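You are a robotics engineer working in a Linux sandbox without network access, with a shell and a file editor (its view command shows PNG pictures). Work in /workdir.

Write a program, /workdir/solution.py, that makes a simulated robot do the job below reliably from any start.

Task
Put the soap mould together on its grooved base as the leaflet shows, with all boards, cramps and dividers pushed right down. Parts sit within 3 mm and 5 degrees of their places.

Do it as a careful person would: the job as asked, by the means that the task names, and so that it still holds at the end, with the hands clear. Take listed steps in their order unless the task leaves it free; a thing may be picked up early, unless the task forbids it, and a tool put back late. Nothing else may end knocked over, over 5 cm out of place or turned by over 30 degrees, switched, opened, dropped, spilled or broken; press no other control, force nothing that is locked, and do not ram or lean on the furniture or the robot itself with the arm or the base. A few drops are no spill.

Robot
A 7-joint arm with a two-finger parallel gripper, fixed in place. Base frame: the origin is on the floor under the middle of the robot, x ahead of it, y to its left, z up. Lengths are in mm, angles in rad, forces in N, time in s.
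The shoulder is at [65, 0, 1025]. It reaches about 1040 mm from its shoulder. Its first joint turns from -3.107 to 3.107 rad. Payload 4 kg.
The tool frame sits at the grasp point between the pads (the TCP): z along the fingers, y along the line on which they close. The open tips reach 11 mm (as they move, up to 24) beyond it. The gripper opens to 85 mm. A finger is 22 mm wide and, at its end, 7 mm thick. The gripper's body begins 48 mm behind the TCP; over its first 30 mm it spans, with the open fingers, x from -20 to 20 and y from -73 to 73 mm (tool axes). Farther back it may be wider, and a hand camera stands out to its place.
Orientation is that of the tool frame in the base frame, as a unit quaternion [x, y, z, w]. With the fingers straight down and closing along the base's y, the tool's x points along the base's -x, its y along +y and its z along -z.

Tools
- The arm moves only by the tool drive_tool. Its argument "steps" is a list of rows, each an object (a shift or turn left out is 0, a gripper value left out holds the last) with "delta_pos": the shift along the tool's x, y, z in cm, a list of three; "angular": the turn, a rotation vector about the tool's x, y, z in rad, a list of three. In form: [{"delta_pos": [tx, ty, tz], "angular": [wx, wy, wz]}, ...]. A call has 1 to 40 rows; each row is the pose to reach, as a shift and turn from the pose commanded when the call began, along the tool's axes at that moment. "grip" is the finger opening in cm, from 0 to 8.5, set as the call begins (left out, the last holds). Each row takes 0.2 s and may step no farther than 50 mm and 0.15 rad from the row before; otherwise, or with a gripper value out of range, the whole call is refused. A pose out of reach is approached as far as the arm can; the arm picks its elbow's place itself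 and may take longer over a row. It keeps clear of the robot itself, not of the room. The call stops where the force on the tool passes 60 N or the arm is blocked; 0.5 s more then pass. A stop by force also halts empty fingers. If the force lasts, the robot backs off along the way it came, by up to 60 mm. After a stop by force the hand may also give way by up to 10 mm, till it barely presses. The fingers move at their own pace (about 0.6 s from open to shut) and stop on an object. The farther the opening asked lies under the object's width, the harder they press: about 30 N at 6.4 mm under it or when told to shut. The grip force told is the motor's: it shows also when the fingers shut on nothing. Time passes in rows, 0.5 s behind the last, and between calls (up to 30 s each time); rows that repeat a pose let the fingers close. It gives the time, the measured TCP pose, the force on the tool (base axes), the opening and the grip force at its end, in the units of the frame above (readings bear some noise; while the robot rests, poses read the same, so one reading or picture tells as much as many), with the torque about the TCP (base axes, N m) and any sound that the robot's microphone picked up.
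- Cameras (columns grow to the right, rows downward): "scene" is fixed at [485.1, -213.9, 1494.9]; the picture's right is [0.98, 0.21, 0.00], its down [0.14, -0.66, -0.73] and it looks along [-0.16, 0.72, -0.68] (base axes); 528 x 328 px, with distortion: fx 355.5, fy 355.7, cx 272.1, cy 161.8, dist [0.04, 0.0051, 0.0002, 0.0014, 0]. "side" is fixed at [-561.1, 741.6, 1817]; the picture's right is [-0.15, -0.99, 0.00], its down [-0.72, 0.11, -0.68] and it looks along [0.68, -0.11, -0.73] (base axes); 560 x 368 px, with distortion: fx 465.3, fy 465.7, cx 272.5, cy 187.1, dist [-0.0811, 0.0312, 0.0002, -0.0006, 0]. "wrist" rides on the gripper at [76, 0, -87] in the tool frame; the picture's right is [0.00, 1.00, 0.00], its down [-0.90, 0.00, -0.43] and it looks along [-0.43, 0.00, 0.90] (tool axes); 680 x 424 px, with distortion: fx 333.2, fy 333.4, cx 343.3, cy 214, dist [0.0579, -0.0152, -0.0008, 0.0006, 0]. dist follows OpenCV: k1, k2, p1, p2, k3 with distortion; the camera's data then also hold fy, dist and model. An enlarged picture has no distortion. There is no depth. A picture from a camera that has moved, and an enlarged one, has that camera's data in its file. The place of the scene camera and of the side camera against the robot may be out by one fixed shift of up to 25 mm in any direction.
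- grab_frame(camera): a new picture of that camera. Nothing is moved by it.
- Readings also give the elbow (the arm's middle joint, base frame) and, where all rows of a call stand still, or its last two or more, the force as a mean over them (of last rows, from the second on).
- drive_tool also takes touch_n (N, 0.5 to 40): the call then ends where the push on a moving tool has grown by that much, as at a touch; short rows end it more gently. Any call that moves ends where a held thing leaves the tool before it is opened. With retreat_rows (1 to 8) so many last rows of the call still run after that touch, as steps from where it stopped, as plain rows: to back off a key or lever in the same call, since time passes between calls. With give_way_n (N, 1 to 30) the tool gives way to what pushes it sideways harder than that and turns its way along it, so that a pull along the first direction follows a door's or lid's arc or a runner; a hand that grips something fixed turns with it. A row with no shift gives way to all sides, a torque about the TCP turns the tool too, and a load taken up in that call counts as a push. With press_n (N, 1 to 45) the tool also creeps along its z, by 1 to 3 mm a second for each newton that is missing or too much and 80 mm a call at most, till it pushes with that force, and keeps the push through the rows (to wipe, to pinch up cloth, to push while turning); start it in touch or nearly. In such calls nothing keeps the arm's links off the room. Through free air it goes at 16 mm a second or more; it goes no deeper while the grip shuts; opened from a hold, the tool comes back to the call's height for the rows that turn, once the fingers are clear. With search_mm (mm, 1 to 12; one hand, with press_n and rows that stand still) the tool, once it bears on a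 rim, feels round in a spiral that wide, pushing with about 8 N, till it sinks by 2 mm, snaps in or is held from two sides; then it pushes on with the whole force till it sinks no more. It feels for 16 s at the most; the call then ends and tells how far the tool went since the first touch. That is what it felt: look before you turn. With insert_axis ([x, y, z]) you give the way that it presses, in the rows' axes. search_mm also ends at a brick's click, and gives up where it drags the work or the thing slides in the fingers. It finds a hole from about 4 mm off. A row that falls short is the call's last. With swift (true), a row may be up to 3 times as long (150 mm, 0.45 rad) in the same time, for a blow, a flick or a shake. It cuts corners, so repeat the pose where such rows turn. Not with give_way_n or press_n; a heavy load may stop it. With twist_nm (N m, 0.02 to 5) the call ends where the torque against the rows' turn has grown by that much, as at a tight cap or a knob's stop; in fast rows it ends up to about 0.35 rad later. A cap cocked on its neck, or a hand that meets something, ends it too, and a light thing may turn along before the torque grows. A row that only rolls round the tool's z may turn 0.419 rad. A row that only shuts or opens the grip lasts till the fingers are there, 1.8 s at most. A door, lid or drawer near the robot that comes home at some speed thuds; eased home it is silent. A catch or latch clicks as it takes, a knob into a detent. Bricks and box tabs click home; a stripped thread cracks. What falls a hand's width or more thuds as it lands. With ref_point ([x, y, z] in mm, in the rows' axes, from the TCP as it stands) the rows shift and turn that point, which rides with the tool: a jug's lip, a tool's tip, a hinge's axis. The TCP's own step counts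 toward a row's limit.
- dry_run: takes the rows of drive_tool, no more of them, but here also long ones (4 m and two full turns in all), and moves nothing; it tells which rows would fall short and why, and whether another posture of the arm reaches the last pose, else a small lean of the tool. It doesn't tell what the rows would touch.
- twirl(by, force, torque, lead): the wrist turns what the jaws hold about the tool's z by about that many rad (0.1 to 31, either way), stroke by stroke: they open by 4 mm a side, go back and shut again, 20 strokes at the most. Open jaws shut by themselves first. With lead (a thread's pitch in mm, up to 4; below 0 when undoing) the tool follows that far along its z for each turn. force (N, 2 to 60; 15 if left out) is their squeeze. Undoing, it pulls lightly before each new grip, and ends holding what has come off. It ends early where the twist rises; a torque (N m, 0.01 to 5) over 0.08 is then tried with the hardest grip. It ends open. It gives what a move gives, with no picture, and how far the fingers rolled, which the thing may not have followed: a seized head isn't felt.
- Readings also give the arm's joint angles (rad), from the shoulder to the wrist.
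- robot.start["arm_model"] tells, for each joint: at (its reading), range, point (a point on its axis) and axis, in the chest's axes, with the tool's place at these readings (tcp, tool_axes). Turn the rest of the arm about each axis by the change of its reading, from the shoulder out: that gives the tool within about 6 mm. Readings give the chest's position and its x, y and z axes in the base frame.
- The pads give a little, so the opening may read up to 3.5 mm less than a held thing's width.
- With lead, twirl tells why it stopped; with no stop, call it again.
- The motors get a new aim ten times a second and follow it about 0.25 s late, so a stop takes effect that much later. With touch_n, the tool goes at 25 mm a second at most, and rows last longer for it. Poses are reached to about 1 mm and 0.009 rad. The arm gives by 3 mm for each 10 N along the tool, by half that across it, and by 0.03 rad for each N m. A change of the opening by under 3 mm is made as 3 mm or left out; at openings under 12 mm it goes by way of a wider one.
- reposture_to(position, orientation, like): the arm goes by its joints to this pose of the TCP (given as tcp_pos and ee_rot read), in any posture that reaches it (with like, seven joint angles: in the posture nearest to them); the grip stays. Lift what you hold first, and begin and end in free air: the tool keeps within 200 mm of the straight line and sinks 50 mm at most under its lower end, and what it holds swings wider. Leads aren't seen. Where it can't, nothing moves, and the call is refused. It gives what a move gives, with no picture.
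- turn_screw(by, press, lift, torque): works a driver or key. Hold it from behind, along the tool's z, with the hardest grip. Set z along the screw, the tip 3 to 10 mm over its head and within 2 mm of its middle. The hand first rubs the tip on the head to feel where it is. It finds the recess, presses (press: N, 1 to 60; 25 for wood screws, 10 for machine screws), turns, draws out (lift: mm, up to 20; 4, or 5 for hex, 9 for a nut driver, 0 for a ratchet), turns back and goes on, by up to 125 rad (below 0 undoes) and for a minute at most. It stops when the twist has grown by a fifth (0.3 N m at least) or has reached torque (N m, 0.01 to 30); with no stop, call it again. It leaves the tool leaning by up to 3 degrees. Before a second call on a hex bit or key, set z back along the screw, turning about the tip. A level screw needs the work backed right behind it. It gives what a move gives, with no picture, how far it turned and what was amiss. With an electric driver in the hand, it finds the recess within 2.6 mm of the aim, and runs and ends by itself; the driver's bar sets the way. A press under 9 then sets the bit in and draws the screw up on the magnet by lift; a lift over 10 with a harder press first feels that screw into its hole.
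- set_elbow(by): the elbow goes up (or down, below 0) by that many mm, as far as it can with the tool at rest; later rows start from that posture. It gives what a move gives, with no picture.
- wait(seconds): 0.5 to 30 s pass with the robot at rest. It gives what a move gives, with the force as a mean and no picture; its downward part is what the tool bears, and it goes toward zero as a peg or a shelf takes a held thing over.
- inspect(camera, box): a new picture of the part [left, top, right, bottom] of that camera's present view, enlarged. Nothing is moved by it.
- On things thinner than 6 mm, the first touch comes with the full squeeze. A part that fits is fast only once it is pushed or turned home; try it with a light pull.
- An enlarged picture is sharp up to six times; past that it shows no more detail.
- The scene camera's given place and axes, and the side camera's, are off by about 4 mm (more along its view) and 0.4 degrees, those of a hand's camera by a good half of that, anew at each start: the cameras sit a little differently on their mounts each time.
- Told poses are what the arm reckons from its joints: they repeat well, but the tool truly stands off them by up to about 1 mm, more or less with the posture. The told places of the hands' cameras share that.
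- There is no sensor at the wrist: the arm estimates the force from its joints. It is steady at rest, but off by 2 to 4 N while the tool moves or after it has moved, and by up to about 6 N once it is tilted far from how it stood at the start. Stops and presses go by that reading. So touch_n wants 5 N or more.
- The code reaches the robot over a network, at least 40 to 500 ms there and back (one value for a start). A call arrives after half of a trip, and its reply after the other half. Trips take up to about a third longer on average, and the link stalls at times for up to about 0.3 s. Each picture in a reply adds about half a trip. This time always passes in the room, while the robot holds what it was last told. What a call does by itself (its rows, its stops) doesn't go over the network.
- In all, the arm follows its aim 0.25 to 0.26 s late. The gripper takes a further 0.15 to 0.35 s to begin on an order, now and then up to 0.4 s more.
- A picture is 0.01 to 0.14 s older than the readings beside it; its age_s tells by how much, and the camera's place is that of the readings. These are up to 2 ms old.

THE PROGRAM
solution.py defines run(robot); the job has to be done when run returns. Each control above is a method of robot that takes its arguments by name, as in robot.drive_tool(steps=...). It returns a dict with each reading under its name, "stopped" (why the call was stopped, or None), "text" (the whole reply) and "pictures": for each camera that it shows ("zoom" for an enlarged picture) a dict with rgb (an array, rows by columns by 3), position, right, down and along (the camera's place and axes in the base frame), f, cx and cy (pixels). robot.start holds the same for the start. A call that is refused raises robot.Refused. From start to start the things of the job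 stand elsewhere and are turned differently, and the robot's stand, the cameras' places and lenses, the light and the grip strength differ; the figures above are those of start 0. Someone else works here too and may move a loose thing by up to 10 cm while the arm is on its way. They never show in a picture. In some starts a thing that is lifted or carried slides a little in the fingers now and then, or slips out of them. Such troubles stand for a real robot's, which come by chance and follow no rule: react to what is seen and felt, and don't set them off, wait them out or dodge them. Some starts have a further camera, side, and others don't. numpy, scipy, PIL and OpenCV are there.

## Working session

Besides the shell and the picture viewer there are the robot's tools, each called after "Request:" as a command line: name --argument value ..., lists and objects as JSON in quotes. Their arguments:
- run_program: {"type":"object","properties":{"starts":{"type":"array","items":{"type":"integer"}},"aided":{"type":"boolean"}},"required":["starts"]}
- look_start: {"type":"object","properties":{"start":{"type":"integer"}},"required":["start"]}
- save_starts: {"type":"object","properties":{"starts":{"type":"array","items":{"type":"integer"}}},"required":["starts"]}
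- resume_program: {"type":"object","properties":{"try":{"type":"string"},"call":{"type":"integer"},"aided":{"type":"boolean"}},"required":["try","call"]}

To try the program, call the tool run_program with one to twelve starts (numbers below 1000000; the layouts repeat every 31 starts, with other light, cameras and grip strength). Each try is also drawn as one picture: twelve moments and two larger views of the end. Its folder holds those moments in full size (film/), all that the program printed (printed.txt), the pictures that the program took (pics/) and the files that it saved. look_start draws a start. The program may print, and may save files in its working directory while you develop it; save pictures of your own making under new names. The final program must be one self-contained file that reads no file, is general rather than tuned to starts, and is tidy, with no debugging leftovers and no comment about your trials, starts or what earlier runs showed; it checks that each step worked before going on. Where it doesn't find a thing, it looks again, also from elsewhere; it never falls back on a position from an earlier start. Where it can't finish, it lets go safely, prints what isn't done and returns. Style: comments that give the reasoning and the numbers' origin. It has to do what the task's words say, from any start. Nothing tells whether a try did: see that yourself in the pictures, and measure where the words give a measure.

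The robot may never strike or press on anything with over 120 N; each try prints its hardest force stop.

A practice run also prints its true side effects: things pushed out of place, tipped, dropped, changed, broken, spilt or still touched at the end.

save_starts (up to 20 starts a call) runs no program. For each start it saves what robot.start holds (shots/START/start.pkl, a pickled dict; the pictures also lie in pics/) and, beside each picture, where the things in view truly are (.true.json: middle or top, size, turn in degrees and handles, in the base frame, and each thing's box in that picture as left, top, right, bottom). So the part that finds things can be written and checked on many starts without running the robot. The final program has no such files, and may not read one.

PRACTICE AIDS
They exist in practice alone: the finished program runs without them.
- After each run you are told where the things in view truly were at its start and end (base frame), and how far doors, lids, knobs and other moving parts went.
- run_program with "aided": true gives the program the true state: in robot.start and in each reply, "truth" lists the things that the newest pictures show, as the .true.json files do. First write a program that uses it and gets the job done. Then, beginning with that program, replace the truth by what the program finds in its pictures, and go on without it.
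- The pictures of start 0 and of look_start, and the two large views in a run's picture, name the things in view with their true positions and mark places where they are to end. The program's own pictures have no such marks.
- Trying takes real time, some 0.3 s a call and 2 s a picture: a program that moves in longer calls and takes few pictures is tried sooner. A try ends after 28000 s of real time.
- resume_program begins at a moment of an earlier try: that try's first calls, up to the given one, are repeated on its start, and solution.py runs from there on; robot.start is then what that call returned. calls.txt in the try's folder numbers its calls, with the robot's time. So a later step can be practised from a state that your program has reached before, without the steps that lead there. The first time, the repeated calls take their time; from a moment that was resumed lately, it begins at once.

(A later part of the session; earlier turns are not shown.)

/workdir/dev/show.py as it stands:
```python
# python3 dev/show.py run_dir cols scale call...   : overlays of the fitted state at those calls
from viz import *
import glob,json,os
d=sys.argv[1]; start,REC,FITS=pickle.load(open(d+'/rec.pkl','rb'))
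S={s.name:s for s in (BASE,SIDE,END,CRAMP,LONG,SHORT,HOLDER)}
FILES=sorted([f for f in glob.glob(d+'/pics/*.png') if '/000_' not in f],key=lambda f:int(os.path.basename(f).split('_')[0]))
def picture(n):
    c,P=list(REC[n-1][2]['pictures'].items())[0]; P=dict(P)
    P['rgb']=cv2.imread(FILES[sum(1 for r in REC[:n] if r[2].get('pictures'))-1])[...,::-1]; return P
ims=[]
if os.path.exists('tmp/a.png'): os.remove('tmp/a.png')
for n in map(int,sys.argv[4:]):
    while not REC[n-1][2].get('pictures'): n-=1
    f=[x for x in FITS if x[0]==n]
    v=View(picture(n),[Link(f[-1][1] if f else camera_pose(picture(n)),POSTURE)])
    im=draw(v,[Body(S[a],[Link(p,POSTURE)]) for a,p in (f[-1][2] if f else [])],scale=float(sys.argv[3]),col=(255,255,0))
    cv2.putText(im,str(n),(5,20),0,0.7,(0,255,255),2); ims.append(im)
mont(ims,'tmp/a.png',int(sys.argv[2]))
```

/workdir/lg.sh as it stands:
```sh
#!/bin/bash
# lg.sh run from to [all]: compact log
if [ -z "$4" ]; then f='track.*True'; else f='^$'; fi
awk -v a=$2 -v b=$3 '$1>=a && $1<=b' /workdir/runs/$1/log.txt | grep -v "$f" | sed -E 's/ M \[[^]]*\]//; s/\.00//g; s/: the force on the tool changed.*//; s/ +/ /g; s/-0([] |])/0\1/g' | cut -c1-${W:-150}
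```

Request:
run_program --starts '[35,38,42,44,48,52,53,55,56,58,59,60]' --aided true

```text
start 35: the program ran to its end; ended at 611 s after 463 calls; force stops 0; side effects: none; picture: runs/033_start35/film.png
truly, at the start (base frame, mm): grooved mould base middle [344.0, 476.0, 748.0], turned -40.0 degrees; long mould side middle [188.0, 625.0, 769.0], turned 47.0 degrees; short mould end middle [52.0, 607.0, 765.0], turned -30.0 degrees; dark wooden cramp middle [269.0, 316.0, 759.0], turned 45.0 degrees; long mould side middle [143.0, 629.0, 769.0], turned 49.0 degrees; short mould end middle [19.0, 743.0, 765.0], turned -80.0 degrees; dark wooden cramp middle [195.0, 441.0, 759.0], turned 48.0 degrees; long white divider middle [564.0, 306.0, 780.0], turned 49.0 degrees; short white divider middle [598.0, 276.0, 780.0], turned -41.0 degrees; short white divider middle [632.0, 247.0, 780.0], turned -41.0 degrees; short white divider middle [666.0, 218.0, 780.0], turned -41.0 degrees
truly, at the end (base frame, mm): grooved mould base middle [344.0, 476.0, 748.0], turned -40.0 degrees; long mould side middle [304.0, 429.0, 783.0], turned -40.0 degrees; short mould end middle [439.0, 399.0, 787.0], turned 140.0 degrees; dark wooden cramp middle [456.0, 383.0, 805.0], turned -40.0 degrees; long mould side middle [383.0, 524.0, 784.0], turned 140.0 degrees; short mould end middle [249.0, 555.0, 787.0], turned -40.0 degrees; dark wooden cramp middle [230.0, 570.0, 805.0], turned 140.0 degrees; long white divider middle [343.0, 477.0, 794.0], turned 140.0 degrees; short white divider middle [389.0, 440.0, 794.0], turned -40.0 degrees; short white divider middle [298.0, 515.0, 795.0], turned 140.0 degrees; short white divider middle [344.0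, 477.0, 795.0], turned 140.0 degrees; divider holder middle [615.0, 262.0, 752.0], turned -41.0 degrees
real 877 s

start 38: the program ran to its end; ended at 537 s after 472 calls; force stops 0; side effects: none; picture: runs/033_start38/film.png
truly, at the start (base frame, mm): grooved mould base middle [454.0, 560.0, 756.0], turned 141.0 degrees; long mould side middle [253.0, 703.0, 777.0], turned 47.0 degrees; short mould end middle [14.0, 694.0, 773.0], turned 41.0 degrees; dark wooden cramp middle [383.0, 371.0, 767.0], turned 4.0 degrees; long mould side middle [223.0, 734.0, 777.0], turned 46.0 degrees; short mould end middle [137.0, 821.0, 773.0], turned -70.0 degrees; dark wooden cramp middle [261.0, 488.0, 767.0], turned -101.0 degrees; long white divider middle [559.0, 312.0, 788.0], turned 65.0 degrees; short white divider middle [600.0, 294.0, 788.0], turned -25.0 degrees; short white divider middle [641.0, 275.0, 788.0], turned -25.0 degrees; short white divider middle [682.0, 256.0, 788.0], turned -25.0 degrees
truly, at the end (base frame, mm): grooved mould base middle [454.0, 561.0, 756.0], turned 141.0 degrees; long mould side middle [493.0, 609.0, 791.0], turned 141.0 degrees; short mould end middle [549.0, 484.0, 795.0], turned 141.0 degrees; dark wooden cramp middle [568.0, 469.0, 813.0], turned 141.0 degrees; long mould side middle [415.0, 513.0, 792.0], turned -39.0 degrees; short mould end middle [359.0, 639.0, 795.0], turned -39.0 degrees; dark wooden cramp middle [340.0, 654.0, 813.0], turned 141.0 degrees; long white divider middle [454.0, 561.0, 802.0], turned -39.0 degrees; short white divider middle [454.0, 561.0, 803.0], turned -39.0 degrees; short white divider middle [500.0, 524.0, 803.0], turned 140.0 degrees; short white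 divider middle [408.0, 599.0, 803.0], turned -39.0 degrees; divider holder middle [620.0, 285.0, 760.0], turned -24.0 degrees
real 781 s

start 42: the program ran to its end; ended at 561 s after 449 calls; force stops 0; side effects: none; picture: runs/033_start42/film.png
truly, at the start (base frame, mm): grooved mould base middle [378.0, 500.0, 744.0], turned -34.0 degrees; long mould side middle [185.0, 611.0, 764.0], turned 49.0 degrees; short mould end middle [9.0, 621.0, 760.0], turned 106.0 degrees; dark wooden cramp middle [361.0, 302.0, 755.0], turned 57.0 degrees; long mould side middle [147.0, 625.0, 764.0], turned 49.0 degrees; short mould end middle [151.0, 787.0, 760.0], turned -89.0 degrees; dark wooden cramp middle [214.0, 416.0, 755.0], turned 49.0 degrees; long white divider middle [585.0, 328.0, 776.0], turned 43.0 degrees; short white divider middle [616.0, 295.0, 776.0], turned -47.0 degrees; short white divider middle [647.0, 262.0, 776.0], turned -47.0 degrees; short white divider middle [678.0, 230.0, 776.0], turned -47.0 degrees; divider holder middle [632.0, 279.0, 748.0], turned -47.0 degrees
truly, at the end (base frame, mm): grooved mould base middle [378.0, 501.0, 744.0], turned -34.0 degrees; long mould side middle [343.0, 450.0, 779.0], turned -34.0 degrees; short mould end middle [480.0, 433.0, 782.0], turned 146.0 degrees; dark wooden cramp middle [256.0, 583.0, 800.0], turned -34.0 degrees; long mould side middle [412.0, 553.0, 779.0], turned 146.0 degrees; short mould end middle [276.0, 570.0, 782.0], turned -34.0 degrees; dark wooden cramp middle [500.0, 419.0, 800.0], turned 146.0 degrees; long white divider middle [378.0, 502.0, 790.0], turned -34.0 degrees; short white divider middle [427.0, 469.0, 790.0], turned -34.0 degrees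; short white divider middle [378.0, 502.0, 790.0], turned -33.0 degrees; short white divider middle [329.0, 535.0, 790.0], turned -34.0 degrees; divider holder middle [631.0, 279.0, 748.0], turned -47.0 degrees
real 811 s ['415:proud ort end', '415:proud ort end', '426:proud ort end', '437:proud ort end']

start 44: the program ran to its end; ended at 489 s after 450 calls; force stops 0; side effects: none; picture: runs/033_start44/film.png
truly, at the start (base frame, mm): grooved mould base middle [332.0, 475.0, 749.0], turned -58.0 degrees; long mould side middle [180.0, 642.0, 769.0], turned 47.0 degrees; short mould end middle [-8.0, 692.0, 766.0], turned -146.0 degrees; dark wooden cramp middle [309.0, 261.0, 760.0], turned 49.0 degrees; long mould side middle [115.0, 641.0, 769.0], turned 44.0 degrees; short mould end middle [201.0, 869.0, 766.0], turned 62.0 degrees; dark wooden cramp middle [165.0, 431.0, 760.0], turned 41.0 degrees; long white divider middle [537.0, 338.0, 781.0], turned 33.0 degrees; short white divider middle [562.0, 301.0, 781.0], turned -57.0 degrees; short white divider middle [586.0, 263.0, 781.0], turned -57.0 degrees; short white divider middle [611.0, 225.0, 781.0], turned -57.0 degrees; divider holder middle [574.0, 282.0, 753.0], turned -57.0 degrees
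truly, at the end (base frame, mm): grooved mould base middle [332.0, 475.0, 749.0], turned -58.0 degrees; long mould side middle [384.0, 508.0, 784.0], turned 122.0 degrees; short mould end middle [266.0, 579.0, 788.0], turned -58.0 degrees; dark wooden cramp middle [410.0, 351.0, 805.0], turned 122.0 degrees; long mould side middle [279.0, 442.0, 784.0], turned -58.0 degrees; short mould end middle [398.0, 371.0, 788.0], turned 122.0 degrees; dark wooden cramp middle [254.0, 600.0, 806.0], turned 122.0 degrees; long white divider middle [331.0, 476.0, 795.0], turned -58.0 degrees; short white divider middle [331.0, 476.0, 795.0], turned -58.0 degrees; short white divider middle [363.0, 426.0, 795.0], turned -58.0 degrees; short white divider middle [300.0, 526.0, 795.0], turned 122.0 degrees; divider holder middle [574.0, 281.0, 753.0], turned -57.0 degrees
real 729 s ['80:ng side@15']

start 48: the program ran to its end; ended at 537 s after 505 calls; force stops 0; side effects: none; picture: runs/033_start48/film.png
truly, at the start (base frame, mm): grooved mould base middle [612.0, 78.0, 757.0], turned -93.0 degrees; long mould side middle [601.0, 297.0, 777.0], turned -5.0 degrees; short mould end middle [479.0, 452.0, 773.0], turned 88.0 degrees; dark wooden cramp middle [483.0, 60.0, 768.0], turned 5.0 degrees; long mould side middle [615.0, 371.0, 777.0], turned 2.0 degrees; short mould end middle [627.0, 491.0, 773.0], turned -53.0 degrees; dark wooden cramp middle [417.0, 172.0, 768.0], turned 14.0 degrees; long white divider middle [535.0, -186.0, 789.0], turned 6.0 degrees; short white divider middle [540.0, -231.0, 789.0], turned -84.0 degrees; short white divider middle [545.0, -276.0, 789.0], turned -84.0 degrees; short white divider middle [550.0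, -321.0, 789.0], turned -84.0 degrees
truly, at the end (base frame, mm): grooved mould base middle [612.0, 78.0, 757.0], turned -93.0 degrees; long mould side middle [550.0, 81.0, 792.0], turned -92.0 degrees; short mould end middle [607.0, -44.0, 796.0], turned 88.0 degrees; dark wooden cramp middle [607.0, -68.0, 813.0], turned -92.0 degrees; long mould side middle [674.0, 76.0, 792.0], turned 87.0 degrees; short mould end middle [619.0, 201.0, 796.0], turned -93.0 degrees; dark wooden cramp middle [619.0, 226.0, 813.0], turned -93.0 degrees; long white divider middle [613.0, 79.0, 803.0], turned 87.0 degrees; short white divider middle [613.0, 79.0, 803.0], turned -92.0 degrees; short white divider middle [610.0, 20.0, 803.0], turned -93.0 degrees; short white divider middle [615.0, 138.0, 803.0], turned -93.0 degrees; divider holder middle [542.0, -253.0, 761.0], turned -84.0 degrees
real 805 s ['51:ng side@15', '60:ng side@15']

start 52: the program ran to its end; ended at 460 s after 483 calls; force stops 0; side effects: none; picture: runs/033_start52/film.png
truly, at the start (base frame, mm): grooved mould base middle [520.0, 460.0, 756.0], turned 134.0 degrees; long mould side middle [289.0, 540.0, 776.0], turned 45.0 degrees; short mould end middle [158.0, 568.0, 773.0], turned 118.0 degrees; dark wooden cramp middle [389.0, 180.0, 767.0], turned 40.0 degrees; long mould side middle [285.0, 596.0, 776.0], turned 42.0 degrees; short mould end middle [302.0, 777.0, 773.0], turned -19.0 degrees; dark wooden cramp middle [345.0, 350.0, 767.0], turned 148.0 degrees; long white divider middle [640.0, 240.0, 788.0], turned 48.0 degrees; short white divider middle [673.0, 210.0, 788.0], turned -42.0 degrees; short white divider middle [707.0, 180.0, 788.0], turned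 -42.0 degrees; short white divider middle [741.0, 150.0, 788.0], turned -42.0 degrees
truly, at the end (base frame, mm): grooved mould base middle [520.0, 460.0, 756.0], turned 134.0 degrees; long mould side middle [476.0, 417.0, 791.0], turned -46.0 degrees; short mould end middle [606.0, 372.0, 795.0], turned 134.0 degrees; dark wooden cramp middle [418.0, 565.0, 813.0], turned 134.0 degrees; long mould side middle [565.0, 503.0, 791.0], turned 134.0 degrees; short mould end middle [435.0, 548.0, 795.0], turned -46.0 degrees; dark wooden cramp middle [623.0, 354.0, 812.0], turned 134.0 degrees; long white divider middle [520.0, 461.0, 802.0], turned 134.0 degrees; short white divider middle [520.0, 460.0, 802.0], turned -46.0 degrees; short white divider middle [479.0, 503.0, 802.0], turned 134.0 degrees; short white divider middle [561.0, 418.0, 802.0], turned -46.0 degrees; divider holder middle [690.0, 195.0, 760.0], turned -42.0 degrees; leaflet middle [759.0, 540.0, 878.0], turned -54.0 degrees
real 740 s

start 53: the program ran to its end; ended at 1291 s after 1063 calls; force stops 0; side effects: none; picture: runs/033_start53/film.png
truly, at the start (base frame, mm): grooved mould base middle [417.0, 486.0, 742.0], turned -36.0 degrees; long mould side middle [219.0, 615.0, 762.0], turned 50.0 degrees; short mould end middle [67.0, 619.0, 759.0], turned -1.0 degrees; dark wooden cramp middle [438.0, 285.0, 753.0], turned 57.0 degrees; long mould side middle [209.0, 662.0, 762.0], turned 52.0 degrees; short mould end middle [117.0, 729.0, 759.0], turned -142.0 degrees; dark wooden cramp middle [278.0, 382.0, 753.0], turned -139.0 degrees; long white divider middle [678.0, 348.0, 774.0], turned 33.0 degrees; short white divider middle [702.0, 310.0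, 774.0], turned -57.0 degrees; short white divider middle [726.0, 273.0, 774.0], turned -57.0 degrees; short white divider middle [750.0, 235.0, 774.0], turned -57.0 degrees; divider holder middle [714.0, 291.0, 746.0], turned -57.0 degrees
truly, at the end (base frame, mm): grooved mould base middle [417.0, 487.0, 742.0], turned -36.0 degrees; long mould side middle [453.0, 537.0, 777.0], turned 144.0 degrees; short mould end middle [317.0, 559.0, 781.0], turned -36.0 degrees; dark wooden cramp middle [297.0, 572.0, 798.0], turned -36.0 degrees; long mould side middle [380.0, 436.0, 777.0], turned -36.0 degrees; short mould end middle [517.0, 415.0, 781.0], turned 144.0 degrees; dark wooden cramp middle [536.0, 400.0, 798.0], turned -36.0 degrees; long white divider middle [417.0, 487.0, 788.0], turned 144.0 degrees; short white divider middle [417.0, 487.0, 788.0], turned -36.0 degrees; short white divider middle [465.0, 453.0, 823.0], turned -35.0 degrees; short white divider middle [369.0, 521.0, 788.0], turned -35.0 degrees; leaflet middle [613.0, 749.0, 864.0], turned -49.0 degrees
The mould is not finished: a short divider is not to be found. Parts not in place: short divider.
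real 1561 s ['390:divider@69', '417:divider@49', '439:divider@49', '457:divider@49', '488:divider@49', '506:divider@49', "507:short divider doesn't go down", '617:a short divider is not to be found', '642:a short divider is not to be found', '671:arm falls short', '674:a short divider is not to be found', '699:a short divider is not to be found', '724:a short divider is not to be found', '753:arm falls short', '756:a short divider is not to be found', '800:short divider is no longer where it was', '833:a short divider is not to be found', '865:a short divider is not to be found', '909:short divider is no longer where it was', '939:arm falls short', '942:a short divider is not to be found', '967:a short divider is not to be found', '999:a short divider is not to be found', '1027:arm falls short', '1030:a short divider is not to be found', '1055:a short divider is not to be found']

start 55: the program ran to its end; ended at 499 s after 448 calls; force stops 0; side effects: none; picture: runs/033_start55/film.png
truly, at the start (base frame, mm): grooved mould base middle [593.0, 86.0, 747.0], turned -88.0 degrees; long mould side middle [632.0, 299.0, 767.0], turned 0.0 degrees; short mould end middle [412.0, 515.0, 764.0], turned 58.0 degrees; dark wooden cramp middle [424.0, -57.0, 758.0], turned -33.0 degrees; long mould side middle [517.0, 358.0, 767.0], turned 4.0 degrees; short mould end middle [526.0, 504.0, 764.0], turned 44.0 degrees; dark wooden cramp middle [436.0, 224.0, 758.0], turned 6.0 degrees; long white divider middle [519.0, -186.0, 779.0], turned -11.0 degrees; short white divider middle [510.0, -230.0, 779.0], turned -101.0 degrees; short white divider middle [502.0, -274.0, 779.0], turned -101.0 degrees; short white divider middle [493.0,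 -318.0, 779.0], turned -101.0 degrees
truly, at the end (base frame, mm): grooved mould base middle [593.0, 86.0, 747.0], turned -88.0 degrees; long mould side middle [531.0, 83.0, 782.0], turned -88.0 degrees; short mould end middle [598.0, -37.0, 786.0], turned 92.0 degrees; dark wooden cramp middle [600.0, -61.0, 803.0], turned 92.0 degrees; long mould side middle [655.0, 88.0, 782.0], turned 92.0 degrees; short mould end middle [588.0, 208.0, 786.0], turned -88.0 degrees; dark wooden cramp middle [587.0, 233.0, 803.0], turned -88.0 degrees; long white divider middle [593.0, 86.0, 793.0], turned 92.0 degrees; short white divider middle [595.0, 26.0, 793.0], turned -88.0 degrees; short white divider middle [593.0, 85.0, 793.0], turned -88.0 degrees; short white divider middle [591.0, 145.0, 793.0], turned -88.0 degrees; divider holder middle [506.0, -252.0, 751.0], turned -101.0 degrees; leaflet middle [846.0, 65.0, 869.0], turned -88.0 degrees
real 751 s

start 56: the program ran to its end; ended at 494 s after 479 calls; force stops 0; side effects: none; picture: runs/033_start56/film.png
truly, at the start (base frame, mm): grooved mould base middle [416.0, 463.0, 756.0], turned -39.0 degrees; long mould side middle [258.0, 603.0, 776.0], turned 48.0 degrees; short mould end middle [90.0, 681.0, 772.0], turned 56.0 degrees; dark wooden cramp middle [410.0, 276.0, 767.0], turned 52.0 degrees; long mould side middle [199.0, 601.0, 776.0], turned 51.0 degrees; short mould end middle [204.0, 759.0, 772.0], turned -37.0 degrees; dark wooden cramp middle [217.0, 376.0, 767.0], turned 58.0 degrees; long white divider middle [569.0, 246.0, 788.0], turned 64.0 degrees; short white divider middle [610.0, 226.0, 788.0], turned -26.0 degrees; short white divider middle [650.0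, 206.0, 788.0], turned -26.0 degrees; short white divider middle [690.0, 186.0, 788.0], turned -26.0 degrees
truly, at the end (base frame, mm): grooved mould base middle [416.0, 463.0, 756.0], turned -39.0 degrees; long mould side middle [455.0, 512.0, 791.0], turned 141.0 degrees; short mould end middle [321.0, 541.0, 795.0], turned -39.0 degrees; dark wooden cramp middle [301.0, 556.0, 812.0], turned 141.0 degrees; long mould side middle [377.0, 415.0, 791.0], turned -39.0 degrees; short mould end middle [512.0, 387.0, 795.0], turned 141.0 degrees; dark wooden cramp middle [530.0, 371.0, 812.0], turned -39.0 degrees; long white divider middle [415.0, 465.0, 802.0], turned 141.0 degrees; short white divider middle [461.0, 428.0, 802.0], turned 141.0 degrees; short white divider middle [415.0, 465.0, 802.0], turned -39.0 degrees; short white divider middle [370.0, 501.0, 802.0], turned -39.0 degrees; divider holder middle [630.0, 216.0, 760.0], turned -26.0 degrees
real 757 s

start 58: the program ran to its end; ended at 621 s after 444 calls; force stops 0; side effects: none; picture: runs/033_start58/film.png
truly, at the start (base frame, mm): grooved mould base middle [472.0, 495.0, 753.0], turned -41.0 degrees; long mould side middle [260.0, 623.0, 773.0], turned 47.0 degrees; short mould end middle [46.0, 598.0, 769.0], turned 55.0 degrees; dark wooden cramp middle [466.0, 262.0, 764.0], turned -139.0 degrees; long mould side middle [208.0, 630.0, 773.0], turned 45.0 degrees; short mould end middle [144.0, 718.0, 769.0], turned -57.0 degrees; dark wooden cramp middle [288.0, 438.0, 764.0], turned 12.0 degrees; long white divider middle [647.0, 302.0, 785.0], turned 69.0 degrees; short white divider middle [689.0, 286.0, 785.0], turned -21.0 degrees; short white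 divider middle [731.0, 270.0, 785.0], turned -21.0 degrees; short white divider middle [773.0, 254.0, 785.0], turned -21.0 degrees
truly, at the end (base frame, mm): grooved mould base middle [472.0, 496.0, 753.0], turned -41.0 degrees; long mould side middle [431.0, 450.0, 788.0], turned -41.0 degrees; short mould end middle [564.0, 415.0, 791.0], turned 139.0 degrees; dark wooden cramp middle [362.0, 593.0, 809.0], turned -41.0 degrees; long mould side middle [513.0, 542.0, 788.0], turned 139.0 degrees; short mould end middle [380.0, 577.0, 791.0], turned -41.0 degrees; dark wooden cramp middle [583.0, 399.0, 809.0], turned -41.0 degrees; long white divider middle [472.0, 496.0, 799.0], turned 139.0 degrees; short white divider middle [472.0, 496.0, 799.0], turned -41.0 degrees; short white divider middle [516.0, 457.0, 799.0], turned -41.0 degrees; short white divider middle [428.0, 535.0, 799.0], turned -41.0 degrees; divider holder middle [710.0, 278.0, 757.0], turned -21.0 degrees; leaflet middle [654.0, 676.0, 874.0], turned -48.0 degrees
real 885 s

start 59: the program ran to its end; ended at 594 s after 452 calls; force stops 0; side effects: none; picture: runs/033_start59/film.png
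truly, at the start (base frame, mm): grooved mould base middle [430.0, 532.0, 747.0], turned -51.0 degrees; long mould side middle [240.0, 657.0, 767.0], turned 42.0 degrees; short mould end middle [139.0, 689.0, 763.0], turned -46.0 degrees; dark wooden cramp middle [319.0, 383.0, 758.0], turned 7.0 degrees; long mould side middle [157.0, 656.0, 767.0], turned 42.0 degrees; short mould end middle [116.0, 794.0, 763.0], turned -8.0 degrees; dark wooden cramp middle [190.0, 498.0, 758.0], turned 159.0 degrees; long white divider middle [564.0, 310.0, 779.0], turned 63.0 degrees; short white divider middle [605.0, 289.0, 779.0], turned -27.0 degrees; short white divider middle [645.0, 269.0, 779.0], turned -27.0 degrees; short white divider middle [685.0, 249.0, 779.0], turned -27.0 degrees
truly, at the end (base frame, mm): grooved mould base middle [430.0, 533.0, 747.0], turned -51.0 degrees; long mould side middle [478.0, 572.0, 782.0], turned 129.0 degrees; short mould end middle [508.0, 438.0, 785.0], turned 129.0 degrees; dark wooden cramp middle [338.0, 647.0, 803.0], turned -51.0 degrees; long mould side middle [383.0, 494.0, 782.0], turned -51.0 degrees; short mould end middle [353.0, 629.0, 785.0], turned -51.0 degrees; dark wooden cramp middle [523.0, 419.0, 803.0], turned 129.0 degrees; long white divider middle [430.0, 534.0, 793.0], turned -51.0 degrees; short white divider middle [393.0, 580.0, 793.0], turned -51.0 degrees; short white divider middle [430.0, 534.0, 793.0], turned -51.0 degrees; short white divider middle [467.0, 489.0, 793.0], turned -51.0 degrees; divider holder middle [624.0, 279.0, 751.0], turned -27.0 degrees; leaflet middle [624.0, 688.0, 868.0], turned -43.0 degrees
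real 855 s ['45:ng side@15']

start 60: the program ran to its end; ended at 535 s after 462 calls; force stops 0; side effects: none; picture: runs/033_start60/film.png
truly, at the start (base frame, mm): grooved mould base middle [434.0, 493.0, 746.0], turned -37.0 degrees; long mould side middle [223.0, 616.0, 766.0], turned 46.0 degrees; short mould end middle [60.0, 652.0, 762.0], turned -163.0 degrees; dark wooden cramp middle [358.0, 265.0, 757.0], turned 49.0 degrees; long mould side middle [216.0, 665.0, 766.0], turned 47.0 degrees; short mould end middle [118.0, 705.0, 762.0], turned 67.0 degrees; dark wooden cramp middle [249.0, 462.0, 757.0], turned 46.0 degrees; long white divider middle [571.0, 286.0, 778.0], turned 41.0 degrees; short white divider middle [600.0, 252.0, 778.0], turned -49.0 degrees; short white divider middle [630.0, 218.0, 778.0], turned -49.0 degrees; short white divider middle [660.0, 184.0, 778.0], turned -49.0 degrees; divider holder middle [615.0, 235.0, 750.0], turned -49.0 degrees
truly, at the end (base frame, mm): grooved mould base middle [434.0, 494.0, 746.0], turned -37.0 degrees; long mould side middle [471.0, 544.0, 781.0], turned 143.0 degrees; short mould end middle [533.0, 422.0, 785.0], turned 143.0 degrees; dark wooden cramp middle [552.0, 407.0, 802.0], turned -37.0 degrees; long mould side middle [397.0, 445.0, 781.0], turned -37.0 degrees; short mould end middle [336.0, 569.0, 785.0], turned -37.0 degrees; dark wooden cramp middle [317.0, 583.0, 802.0], turned 143.0 degrees; long white divider middle [434.0, 495.0, 792.0], turned 143.0 degrees; short white divider middle [481.0, 460.0, 792.0], turned -36.0 degrees; short white divider middle [434.0, 495.0, 792.0], turned -36.0 degrees; short white divider middle [387.0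, 531.0, 792.0], turned -36.0 degrees; divider holder middle [615.0, 235.0, 750.0], turned -49.0 degrees
real 829 s ['45:ng side@15']
```

```bash
cd /workdir && W=140 ./lg.sh 033_start53 372 460 | grep -v '^[0-9 .]*drive \[-\?0\.[0-9]* -\?0\.[0-9]* -\?0\.[0-9]*|' | head -70
```

```text
 372 367.6 drive [-0.93 -0.38 -1.22|-5 -7 4]x1 F [0.1 0.1 8.6] w 4.0 
 376 369.3 drive [0 -0.71 0.01|-11 0 0]x1 F [-0.4 0.6 7.1] w 4.0 
 378 370.1 drive [0 0.35 0|6 0 -3]x1 F [0.0 0.2 7.3] w 4.0 
 380 371.0 drive [0 0.14 0|2 0 2]x1 F [-0.3 -0.1 7.1] w 4.0 
 383 372.1 drive [-0.48 -1.01 0.78|-9 5 0]x1 F [0.3 -0.2 8.3] w 4.0 
 384 372.1 lined 82 x -0.5 y -0.1 0.6 z -0.9 -0.8
 385 373.3 drive [-1.66 -0.05 11.70|0 0 0]x3 {'touch_n': 25.0} F [-3.2 -4.9 17.5] w 4.0 
 388 374.6 drive [-0.89 -0.03 6.26|0 0 0]x2 {'touch_n': 25.0} F [-7.4 -8.1 22.2] w 4.0 
 390 374.6 sunk 69 x -1.1 y -0.5 0.7 z -0.3 7.5 F [9.3 -1.0 22.9] lag 14.8 MISS
 391 376.5 drive [2.36 0.08 -16.65|0 0 0]x5 F [-0.7 -1.4 -1.3] w 4.0 
 392 377.3 drive [3.52 1.40 -5.32|8 -56 -6]x1 F [-1.1 0.3 -3.5] w 4.0 
 396 378.3 lined 80 x 0.1 y 0.3 0.2 z -0.4 -0.2
 397 379.5 drive [-0.77 -0.02 10.63|0 0 0]x3 {'touch_n': 25.0} F [0.9 -1.2 2.5] w 4.0 
 399 379.5 sunk 69 x 0.1 y -0.4 -0.1 z 1.6 1.0 F [0.5 1.4 2.5] lag 1.1 
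 400 381.0 drive [-0.75 -0.02 10.30|0 0 0]x3 {'touch_n': 25.0} F [1.1 -1.4 10.8] w 4.0 
 403 382.3 drive [-0.42 -0.01 5.73|0 0 0]x2 {'touch_n': 25.0} F [0.9 -1.9 11.2] w 4.0 
 405 382.3 sunk 60 x -0.3 y -0.3 -0.1 z 0.2 0.3 F [1.0 1.9 11.2] lag 6.7 
 405 382.3 lined 60 x -0.3 y -0.3 -0.1 z -0.1 0.1
 406 383.7 drive [-0.82 -0.02 11.26|0 0 0]x3 {'touch_n': 25.0} F [-2.2 -5.3 23.9] w 4.0 
 409 385.2 drive [-0.60 -0.01 8.32|0 0 0]x3 {'touch_n': 25.0} F [-4.4 -7.8 35.6] w 4.0 
 412 386.7 drive [-0.65 -0.01 9|0 0 0]x3 {'touch_n': 25.0} F [-4.9 -6.2 37.5] w 4.0 
 415 388.1 drive [-0.58 -0.01 8.06|0 0 0]x3 {'touch_n': 25.0} F [-5.7 -8.0 43.6] w 4.0 
 417 388.1 sunk 49 x -0.2 y -0.3 0.3 z 10.4 7.1 F [11.2 0.3 43.3] lag 30.2 MISS
 418 391.0 drive [2.33 0.05 -32.16|0 0 0]x9 F [2.8 2.5 -2.0] w 4.0 
 419 391.8 drive [3.20 1.10 0.01|5 56 -5]x1 F [-3.2 -1.7 -1.2] w 4.0 
 422 392.9 drive [-1.34 -0.60 -1.98|-4 15 -2]x1 F [-3.3 -2.1 -2.1] w 4.0 
 427 394.5 lined 60 x 0.4 y 0.1 0.2 z 0.3 0.1
 428 395.8 drive [-1.57 -0.02 11.12|0 0 0]x3 {'touch_n': 25.0} F [-5.7 -6.6 11.8] w 4.0 
 431 397.3 drive [-1.16 -0.02 8.22|0 0 0]x3 {'touch_n': 25.0} F [-8.6 -8.7 23.1] w 4.0 
 434 398.7 drive [-1.19 -0.02 8.46|0 0 0]x3 {'touch_n': 25.0} F [-11.8 -12.3 34.6] w 4.0 
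 437 400.2 drive [-1.17 -0.02 8.30|0 0 0]x3 {'touch_n': 25.0} F [-14.6 -15.6 46.4] w 4.0 
 439 400.2 sunk 49 x 0.2 y -0.1 -0.2 z 8.5 8.1 F [21.4 -2.7 46.3] lag 32.2 MISS
 440 402.8 drive [4.78 0.06 -33.86|0 0 0]x9 F [0.0 0.1 -1.4] w 4.0 
 441 403.6 drive [0.25 1.82 -0.65|5 11 2]x1 F [-2.0 0.9 -1.8] w 4.0 
 444 404.7 drive [-0.73 -0.03 -1.54|-8 3 5]x1 F [-2.9 0.8 -2.7] w 4.0 
 445 404.7 lined 60 x 0.1 y -0.0 0.5 z -0.8 -0.7
 446 405.9 drive [-1.58 -0.04 10.14|0 0 0]x3 {'touch_n': 25.0} F [-4.9 -1.3 9.8] w 4.0 
 449 407.4 drive [-1.32 -0.04 8.50|0 0 0]x3 {'touch_n': 25.0} F [-7.8 -4.8 21.4] w 4.0 
 452 408.9 drive [-1.28 -0.03 8.26|0 0 0]x3 {'touch_n': 25.0} F [-11.7 -9.1 34.6] w 4.0 
 455 410.3 drive [-1.28 -0.03 8.26|0 0 0]x3 {'touch_n': 25.0} F [-15.0 -12.7 46.3] w 4.0 
 457 410.3 sunk 49 x -0.5 y 0.1 0.4 z 8.1 8.8 F [18.9 -4.5 46.4] lag 31.6 MISS
 458 413.0 drive [5.16 0.14 -33.20|0 0 0]x9 F [-1.1 1.0 -1.7] w 4.0 
```

```bash
cd /workdir && python3 dev/show.py runs/033_start53 2 0.9 389 390 416 417
```

```text
(no output)
```

View /workdir/tmp/a.png

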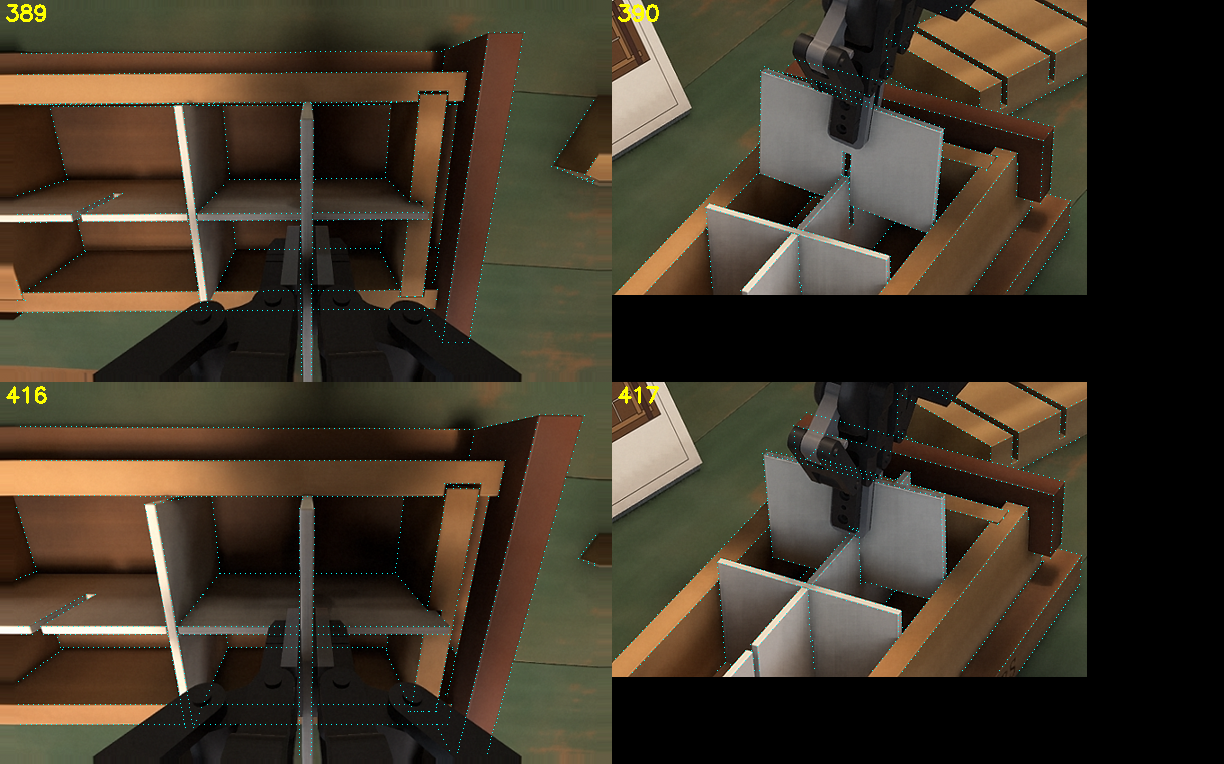

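```bash
cd /workdir && python3 dev/show.py runs/033_start53 1 2.0 438 439 && python3 -c "
import cv2
a=cv2.imread('tmp/a.png'); print(a.shape)
b=a[180:760,300:1100]; c=a[848+60:848+640,200:1000]
import numpy as np
cv2.imwrite('tmp/a.png',np.vstack([b,c]))"; W=170 ./lg.sh 033_start53 335 372 all | grep -v drive | head -40
```

```text
(1696, 1360, 3)
 337 340.0 track base True 0.80/193 0.78/174 [-0.24 -0.10 0|0 0 0] top[0.51 -0.18 0.62|0 3 0]
 337 340.0 track short divider True 0.80/189 0.79/174 [0.25 0.12 -0.10|3 -9 -1] top[0.54 -0.19 0.61|0 3 0]
 337 340.0 proud short divider [0.5 -0.6] 0.76 truth-est 0.1
 337 340.0 PICK short divider [726.9 271.9 738.8] x 0 pitch 0.15 depth 25 roll 0
 340 345.9 track short divider True 0.93/11 [-0.12 -0.17 -0.02|0 0 0] top[-0.01 -0.09 -0.08|0 0 0]
 342 347.6 track short divider True 0.90/15 [-0.13 0.07 0|0 0 1] top[0.06 -0.08 0.18|0 -1 0]
 344 350.1 track short divider True 0.81/15 [-0.09 -0.10 0|0 0 -1] top[0.07 -0.02 -0.02|0 -1 0]
 347 352.1 track short divider held True 0.87/12 0.65/20 [-0.24 -0.37 -0.37|-1 -1 1] 
 347 352.1 track truth-est [0.2 0.5 -0.1] True
 347 352.1 PUT short divider [-59.0 0.0 22.0]
 350 357.3 track short divider held True 0.88/11 0.75/43 [0.15 0.19 0.07|-1 5 -6] 
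 350 357.3 track truth-est [0.5 0.3 -0.1] True
 350 357.3 track base True 0.79/200 0.75/78 [0.52 -0.25 0|0 0 1] top[0.82 -0.03 0.25|1 1 -1]
 353 359.0 track short divider held True 0.92/11 0.71/41 [0.06 -0.01 0.88|0 0 0] 
 353 359.0 track truth-est [0.4 0.0 -0.1] True
 353 359.0 track base True 0.77/181 0.75/114 [-0.06 0.13 0|0 0 0] top[0.90 0.05 0.12|-1 1 -1]
 359 361.9 lined 95 x 0.2 y 0.2 0.1 z -0.2 -0.3
 362 363.1 track short divider held True 0.90/11 0.69/40 [0.14 0.08 -0.19|0 0 -1] 
 362 363.1 track truth-est [0.2 0.8 -0.9] True
 362 363.1 track base True 0.78/175 0.77/115 [-0.26 -0.01 0|0 0 0] top[0.52 0.01 0.15|0 1 -1]
 365 364.2 track short divider held True 0.88/11 0.72/39 [-0.16 -0.10 -0.10|0 0 2] 
 365 364.2 track truth-est [0.5 0.8 0.2] True
 365 364.2 track base True 0.78/172 0.74/118 [0 -0.04 0|0 0 0] top[0.69 0.23 0.06|0 1 -1]
 365 364.2 sunk 84 x -1.3 y 0.2 0.0 z 1.7 2.3 F [2.7 -0.1 9.3] lag 5.6 
 368 365.4 track short divider held True 0.90/11 0.73/38 [0.18 0.13 -0.18|1 0 -2] 
 368 365.4 track truth-est [0.1 0.3 -0.7] True
 368 365.4 track base True 0.77/169 0.75/120 [0.10 0.04 0|0 0 0] top[0.78 0.01 0.13|-1 2 -1]
 368 365.4 sunk 80 x -2.0 y -0.0 0.0 z 1.3 2.1 F [3.3 -0.5 11.9] lag 7.5 
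 371 366.5 track short divider held True 0.91/11 0.69/38 [-0.09 -0.09 -0.12|0 -3 2] 
 371 366.5 track truth-est [0.0 0.8 0.2] True
 371 366.5 track base True 0.77/163 0.76/116 [0.25 0.01 0|0 0 1] top[1.04 -0.15 0.36|1 0 -2]
```

View /workdir/tmp/a.png

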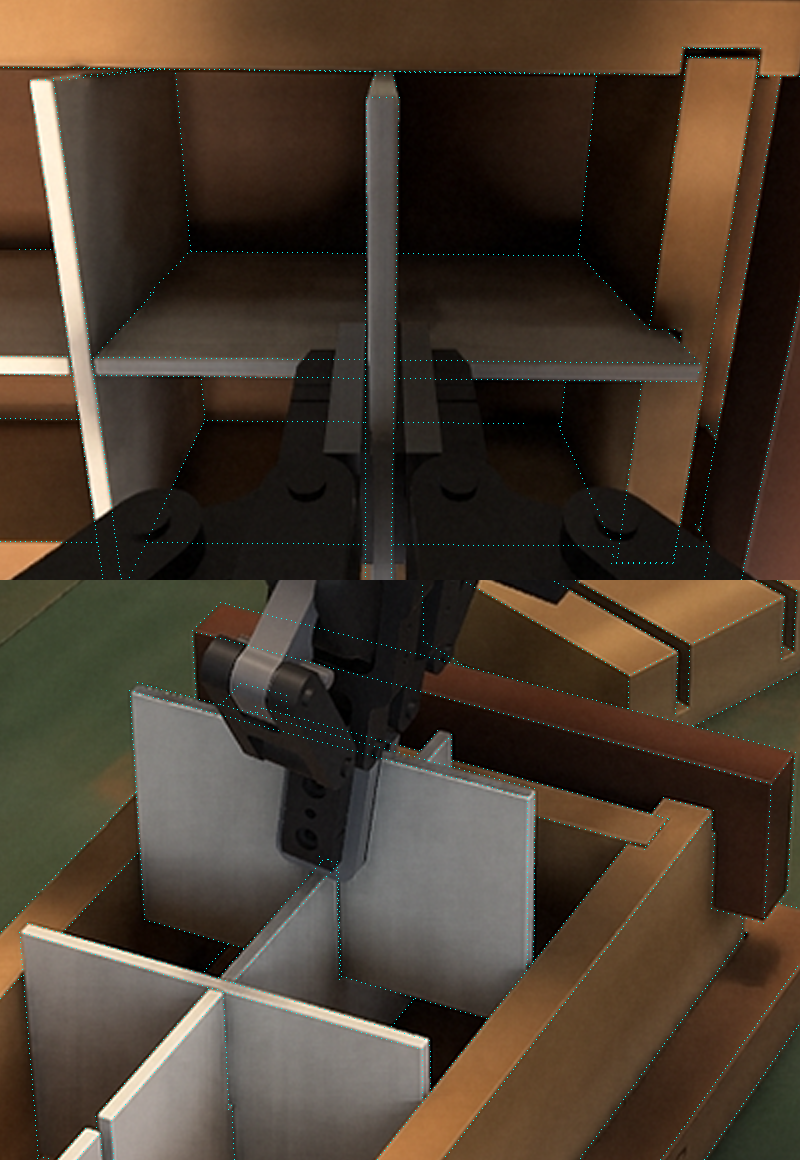

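```bash
cd /workdir && W=200 ./lg.sh 033_start53 505 915 all | grep -v "drive" | cut -c1-190 | head -50; W=170 ./lg.sh 033_start42 405 450 all | grep -v drive | grep -v "track" | head -50
```

```text
 506 436.3 track short divider held True 0.84/10 0.69/26 [0.27 -0.20 0.33|-1 4 3] 
 506 436.3 track truth-est [-0.2 1.0 -0.4] True
 506 436.3 track base True 0.77/162 0.77/125 [-0.10 0.04 0|0 0 0] top[0.75 -0.37 0.08|-3 2 -1]
 506 436.3 sunk 49 x -0.6 y 0.4 0.3 z 7.9 9.1 F [15.9 -3.1 46.4] lag 31.5 MISS
 507 439.0 TROUBLE the short divider doesn't go down
 507 439.0 CAUGHT Trouble the short divider doesn't go down
 510 440.9 let go, up [-0. 07 1. ] low 57.8
 542 493.4 SURVEY level 731.3 mount [0.48 -1.88 3.04|-1 2 2] [('base', [417.0, 486.0, 731.0], 144), ('short divider', [751.0, 233.0, 739.0], 32), ('holder', [715.0, 291.0, 731.0], -58)] seat
 542 493.4 PICK short divider [750.6 233.5 739.3] x 0 pitch 0.15 depth 25 roll 0
 544 504.2 repos {'position': [58.5, 779.3, 1134.5], 'like': [1.5714671363175994, 0.9283945276868508, 0.0, 0.23047722835997442, -031763266400446836, 1.4618015146785426, 018037577122787495], 
 546 510.3 track short divider True 0.94/11 [0.29 -0.23 0.01|0 0 -2] top[0.14 -0.06 -0.12|0 0 0]
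 548 512.0 track short divider True 0.87/14 [-0.04 0 0|0 0 1] top[0.12 -0.07 -0.08|0 0 0]
 550 514.4 track short divider True 0.83/15 [0.05 0.10 0|0 0 -1] top[0.12 -0.02 -0.08|0 0 0]
 553 516.3 track short divider held True 0.87/12 0.73/21 [-0.20 -0.29 -0.10|-1 0 -1] 
 553 516.3 track truth-est [0.1 -0.3 -0.0] True
 553 516.3 PUT short divider [59.0 0.0 22.0]
 556 522.2 track short divider held True 0.85/11 0.68/41 [0.32 0.04 0.78|-1 5 -2] 
 556 522.2 track truth-est [-0.1 0.1 -0.8] True
 556 522.2 track base True 0.75/201 0.65/111 [-0.34 0.17 0|0 0 -2] top[0.78 -0.09 0.30|-1 -2 0]
 559 524.0 track short divider held True 0.89/12 0.68/40 [-0.06 -0.06 0.30|0 -2 1] 
 559 524.0 track truth-est [-0.2 -1.0 0.2] True
 559 524.0 track base True 0.68/183 0.68/129 [-0.14 -0.09 0|0 0 2] top[0.48 -0.04 0.36|-1 0 0]
 563 525.8 lined 95 x 0.4 y -0.1 -0.1 z 0.4 -0.2
 566 527.1 track short divider held True 0.86/11 0.71/38 [0.07 -0.01 0.15|0 2 0] 
 566 527.1 track truth-est [-1.0 -0.4 -0.0] True
 566 527.1 track base True 0.68/176 0.67/130 [0.05 -0.08 0|0 0 0] top[0.53 0 0.23|-1 0 0]
 566 527.1 sunk 84 x 0.9 y -0.2 -0.2 z 2.5 1.9 F [-2.9 -1.6 5.2] lag 2.4 
 569 528.3 track short divider held True 0.89/11 0.72/37 [0.49 0.17 -0.33|0 4 -3] 
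 569 528.3 track truth-est [0.3 -0.7 0.2] True
 569 528.3 track base True 0.66/169 0.69/132 [0.16 0.09 0|0 0 0] top[0.51 -0.20 0.58|0 0 0]
 569 528.3 sunk 80 x 1.6 y -0.2 0.2 z 0.6 0.3 F [-2.4 -1.1 6.3] lag 3.5 
 572 529.4 track short divider held True 0.85/11 0.75/37 [-0.64 0.02 0.73|-1 -3 -1] 
 572 529.4 track truth-est [-0.0 -1.0 -1.0] True
 572 529.4 track base True 0.64/170 0.70/132 [0.06 0.04 0|0 0 0] top[0.70 -0.01 0.47|1 0 0]
 576 531.2 lined 80 x 0.4 y 0.2 -0.2 z -0.5 -0.3
 579 532.5 track short divider held True 0.88/11 0.76/32 [0.07 0 -0.07|0 0 0] 
 579 532.5 track truth-est [0.1 -0.8 -0.0] True
 579 532.5 track base True 0.65/168 0.69/137 [0 0 0|0 0 0] top[0.67 -0.04 0.09|1 0 -1]
 579 532.5 sunk 69 x -0.8 y 0.1 -0.2 z -1.9 -1.3 F [-0.8 -0.7 4.7] lag 1.6 
 582 533.7 track short divider held True 0.86/11 0.77/29 [-0.13 0.08 -0.21|0 2 -2] 
 582 533.7 track truth-est [-0.4 -0.2 -0.2] True
 582 533.7 track base True 0.65/163 0.69/137 [0.02 -0.01 0|0 0 0] top[0.75 0.04 0.18|0 0 -1]
 582 533.7 sunk 60 x -1.1 y 0.1 -0.0 z 1.8 2.3 F [-1.5 -0.4 6.9] lag 3.9 
 585 534.8 track short divider held True 0.86/11 0.79/29 [0.32 -0.02 -0.05|0 1 0] 
 585 534.8 track truth-est [-0.2 -1.0 -0.6] True
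 585 534.8 track base True 0.66/160 0.70/137 [-0.05 0.03 0|0 0 0] top[0.58 0.08 0.33|0 0 -1]
 596 539.5 track short divider held True 0.86/11 0.79/30 [0 0.02 -0.10|0 1 0] 
 596 539.5 track truth-est [-0.3 -0.9 -0.8] True
 596 539.5 track base True 0.65/166 0.70/137 [0.16 -0.07 0|0 0 -1] top[0.49 0.03 0.55|0 1 0]
 602 542.2 lined 62 x -0.6 y 0.2 -0.5 z -2.5 -2.5
 407 498.7 proud short divider [-1.4 0.2] 0.69 truth-est 0.7
 415 506.5 proud long side [0.3 -0.2] 0.87 truth-est -0.0
 415 506.5 proud long side [-0.2 0.1] 0.78 truth-est -0.0
 415 506.5 proud short end [2.2 1.9] 0.82 truth-est 0.7
 415 506.5 proud short end [2.6 2.3] 0.71 truth-est -0.2
 415 506.5 proud cramp [-0.9 0.1] 0.75 truth-est 0.7
 415 506.5 proud cramp [0.3 0.0] 0.83 truth-est -0.4
 415 506.5 proud long divider [-0.3 -0.5] 0.88 truth-est 0.4
 415 506.5 proud short divider [0.0 0.2] 0.76 truth-est -0.2
 415 506.5 proud short divider [0.1 0.2] 0.81 truth-est -0.1
 415 506.5 proud short divider [-0.2 0.4] 0.79 truth-est -0.0
 426 522.7 proud long side [-0.1 -0.4] 0.86 truth-est 0.3
 426 522.7 proud long side [-0.9 -0.3] 0.79 truth-est 0.6
 426 522.7 proud short end [1.6 1.4] 0.79 truth-est 0.3
 426 522.7 proud short end [3.0 1.4] 0.76 truth-est 0.1
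 426 522.7 proud cramp [-1.0 0.0] 0.72 truth-est 0.7
 426 522.7 proud cramp [0.3 -0.2] 0.83 truth-est -0.2
 426 522.7 proud long divider [-0.4 -0.7] 0.90 truth-est 0.6
 426 522.7 proud short divider [0.2 0.6] 0.76 truth-est -0.4
 426 522.7 proud short divider [-0.3 0.2] 0.81 truth-est 0.0
 426 522.7 proud short divider [0.0 -0.3] 0.83 truth-est 0.2
 437 539.3 proud long side [-0.2 -0.4] 0.86 truth-est 0.4
 437 539.3 proud long side [-0.6 -0.3] 0.77 truth-est 0.4
 437 539.3 proud short end [1.1 1.9] 0.78 truth-est 0.2
 437 539.3 proud short end [0.0 0.1] 0.77 truth-est -0.8
 437 539.3 proud cramp [-0.9 -0.0] 0.72 truth-est 0.8
 437 539.3 proud cramp [0.3 0.0] 0.80 truth-est -0.4
 437 539.3 proud long divider [-0.3 -0.7] 0.89 truth-est 0.5
 437 539.3 proud short divider [0.4 0.5] 0.74 truth-est -0.5
 437 539.3 proud short divider [-0.1 0.7] 0.81 truth-est -0.3
 437 539.3 proud short divider [0.7 0.1] 0.77 truth-est -0.3
 448 556.1 proud long side [-0.2 -0.2] 0.86 truth-est 0.3
 448 556.1 proud long side [-0.4 -0.5] 0.81 truth-est 0.4
 448 556.1 proud short end [-0.4 -0.0] 0.84 truth-est -0.1
 448 556.1 proud short end [0.0 0.1] 0.80 truth-est -0.8
 448 556.1 proud cramp [-0.9 -0.1] 0.71 truth-est 0.7
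 448 556.1 proud cramp [0.4 -0.0] 0.81 truth-est -0.4
 448 556.1 proud long divider [-0.3 -0.7] 0.89 truth-est 0.5
 448 556.1 proud short divider [0.3 0.6] 0.76 truth-est -0.5
 448 556.1 proud short divider [0.1 0.4] 0.79 truth-est -0.2
 448 556.1 proud short divider [0.6 0.4] 0.78 truth-est -0.4
```

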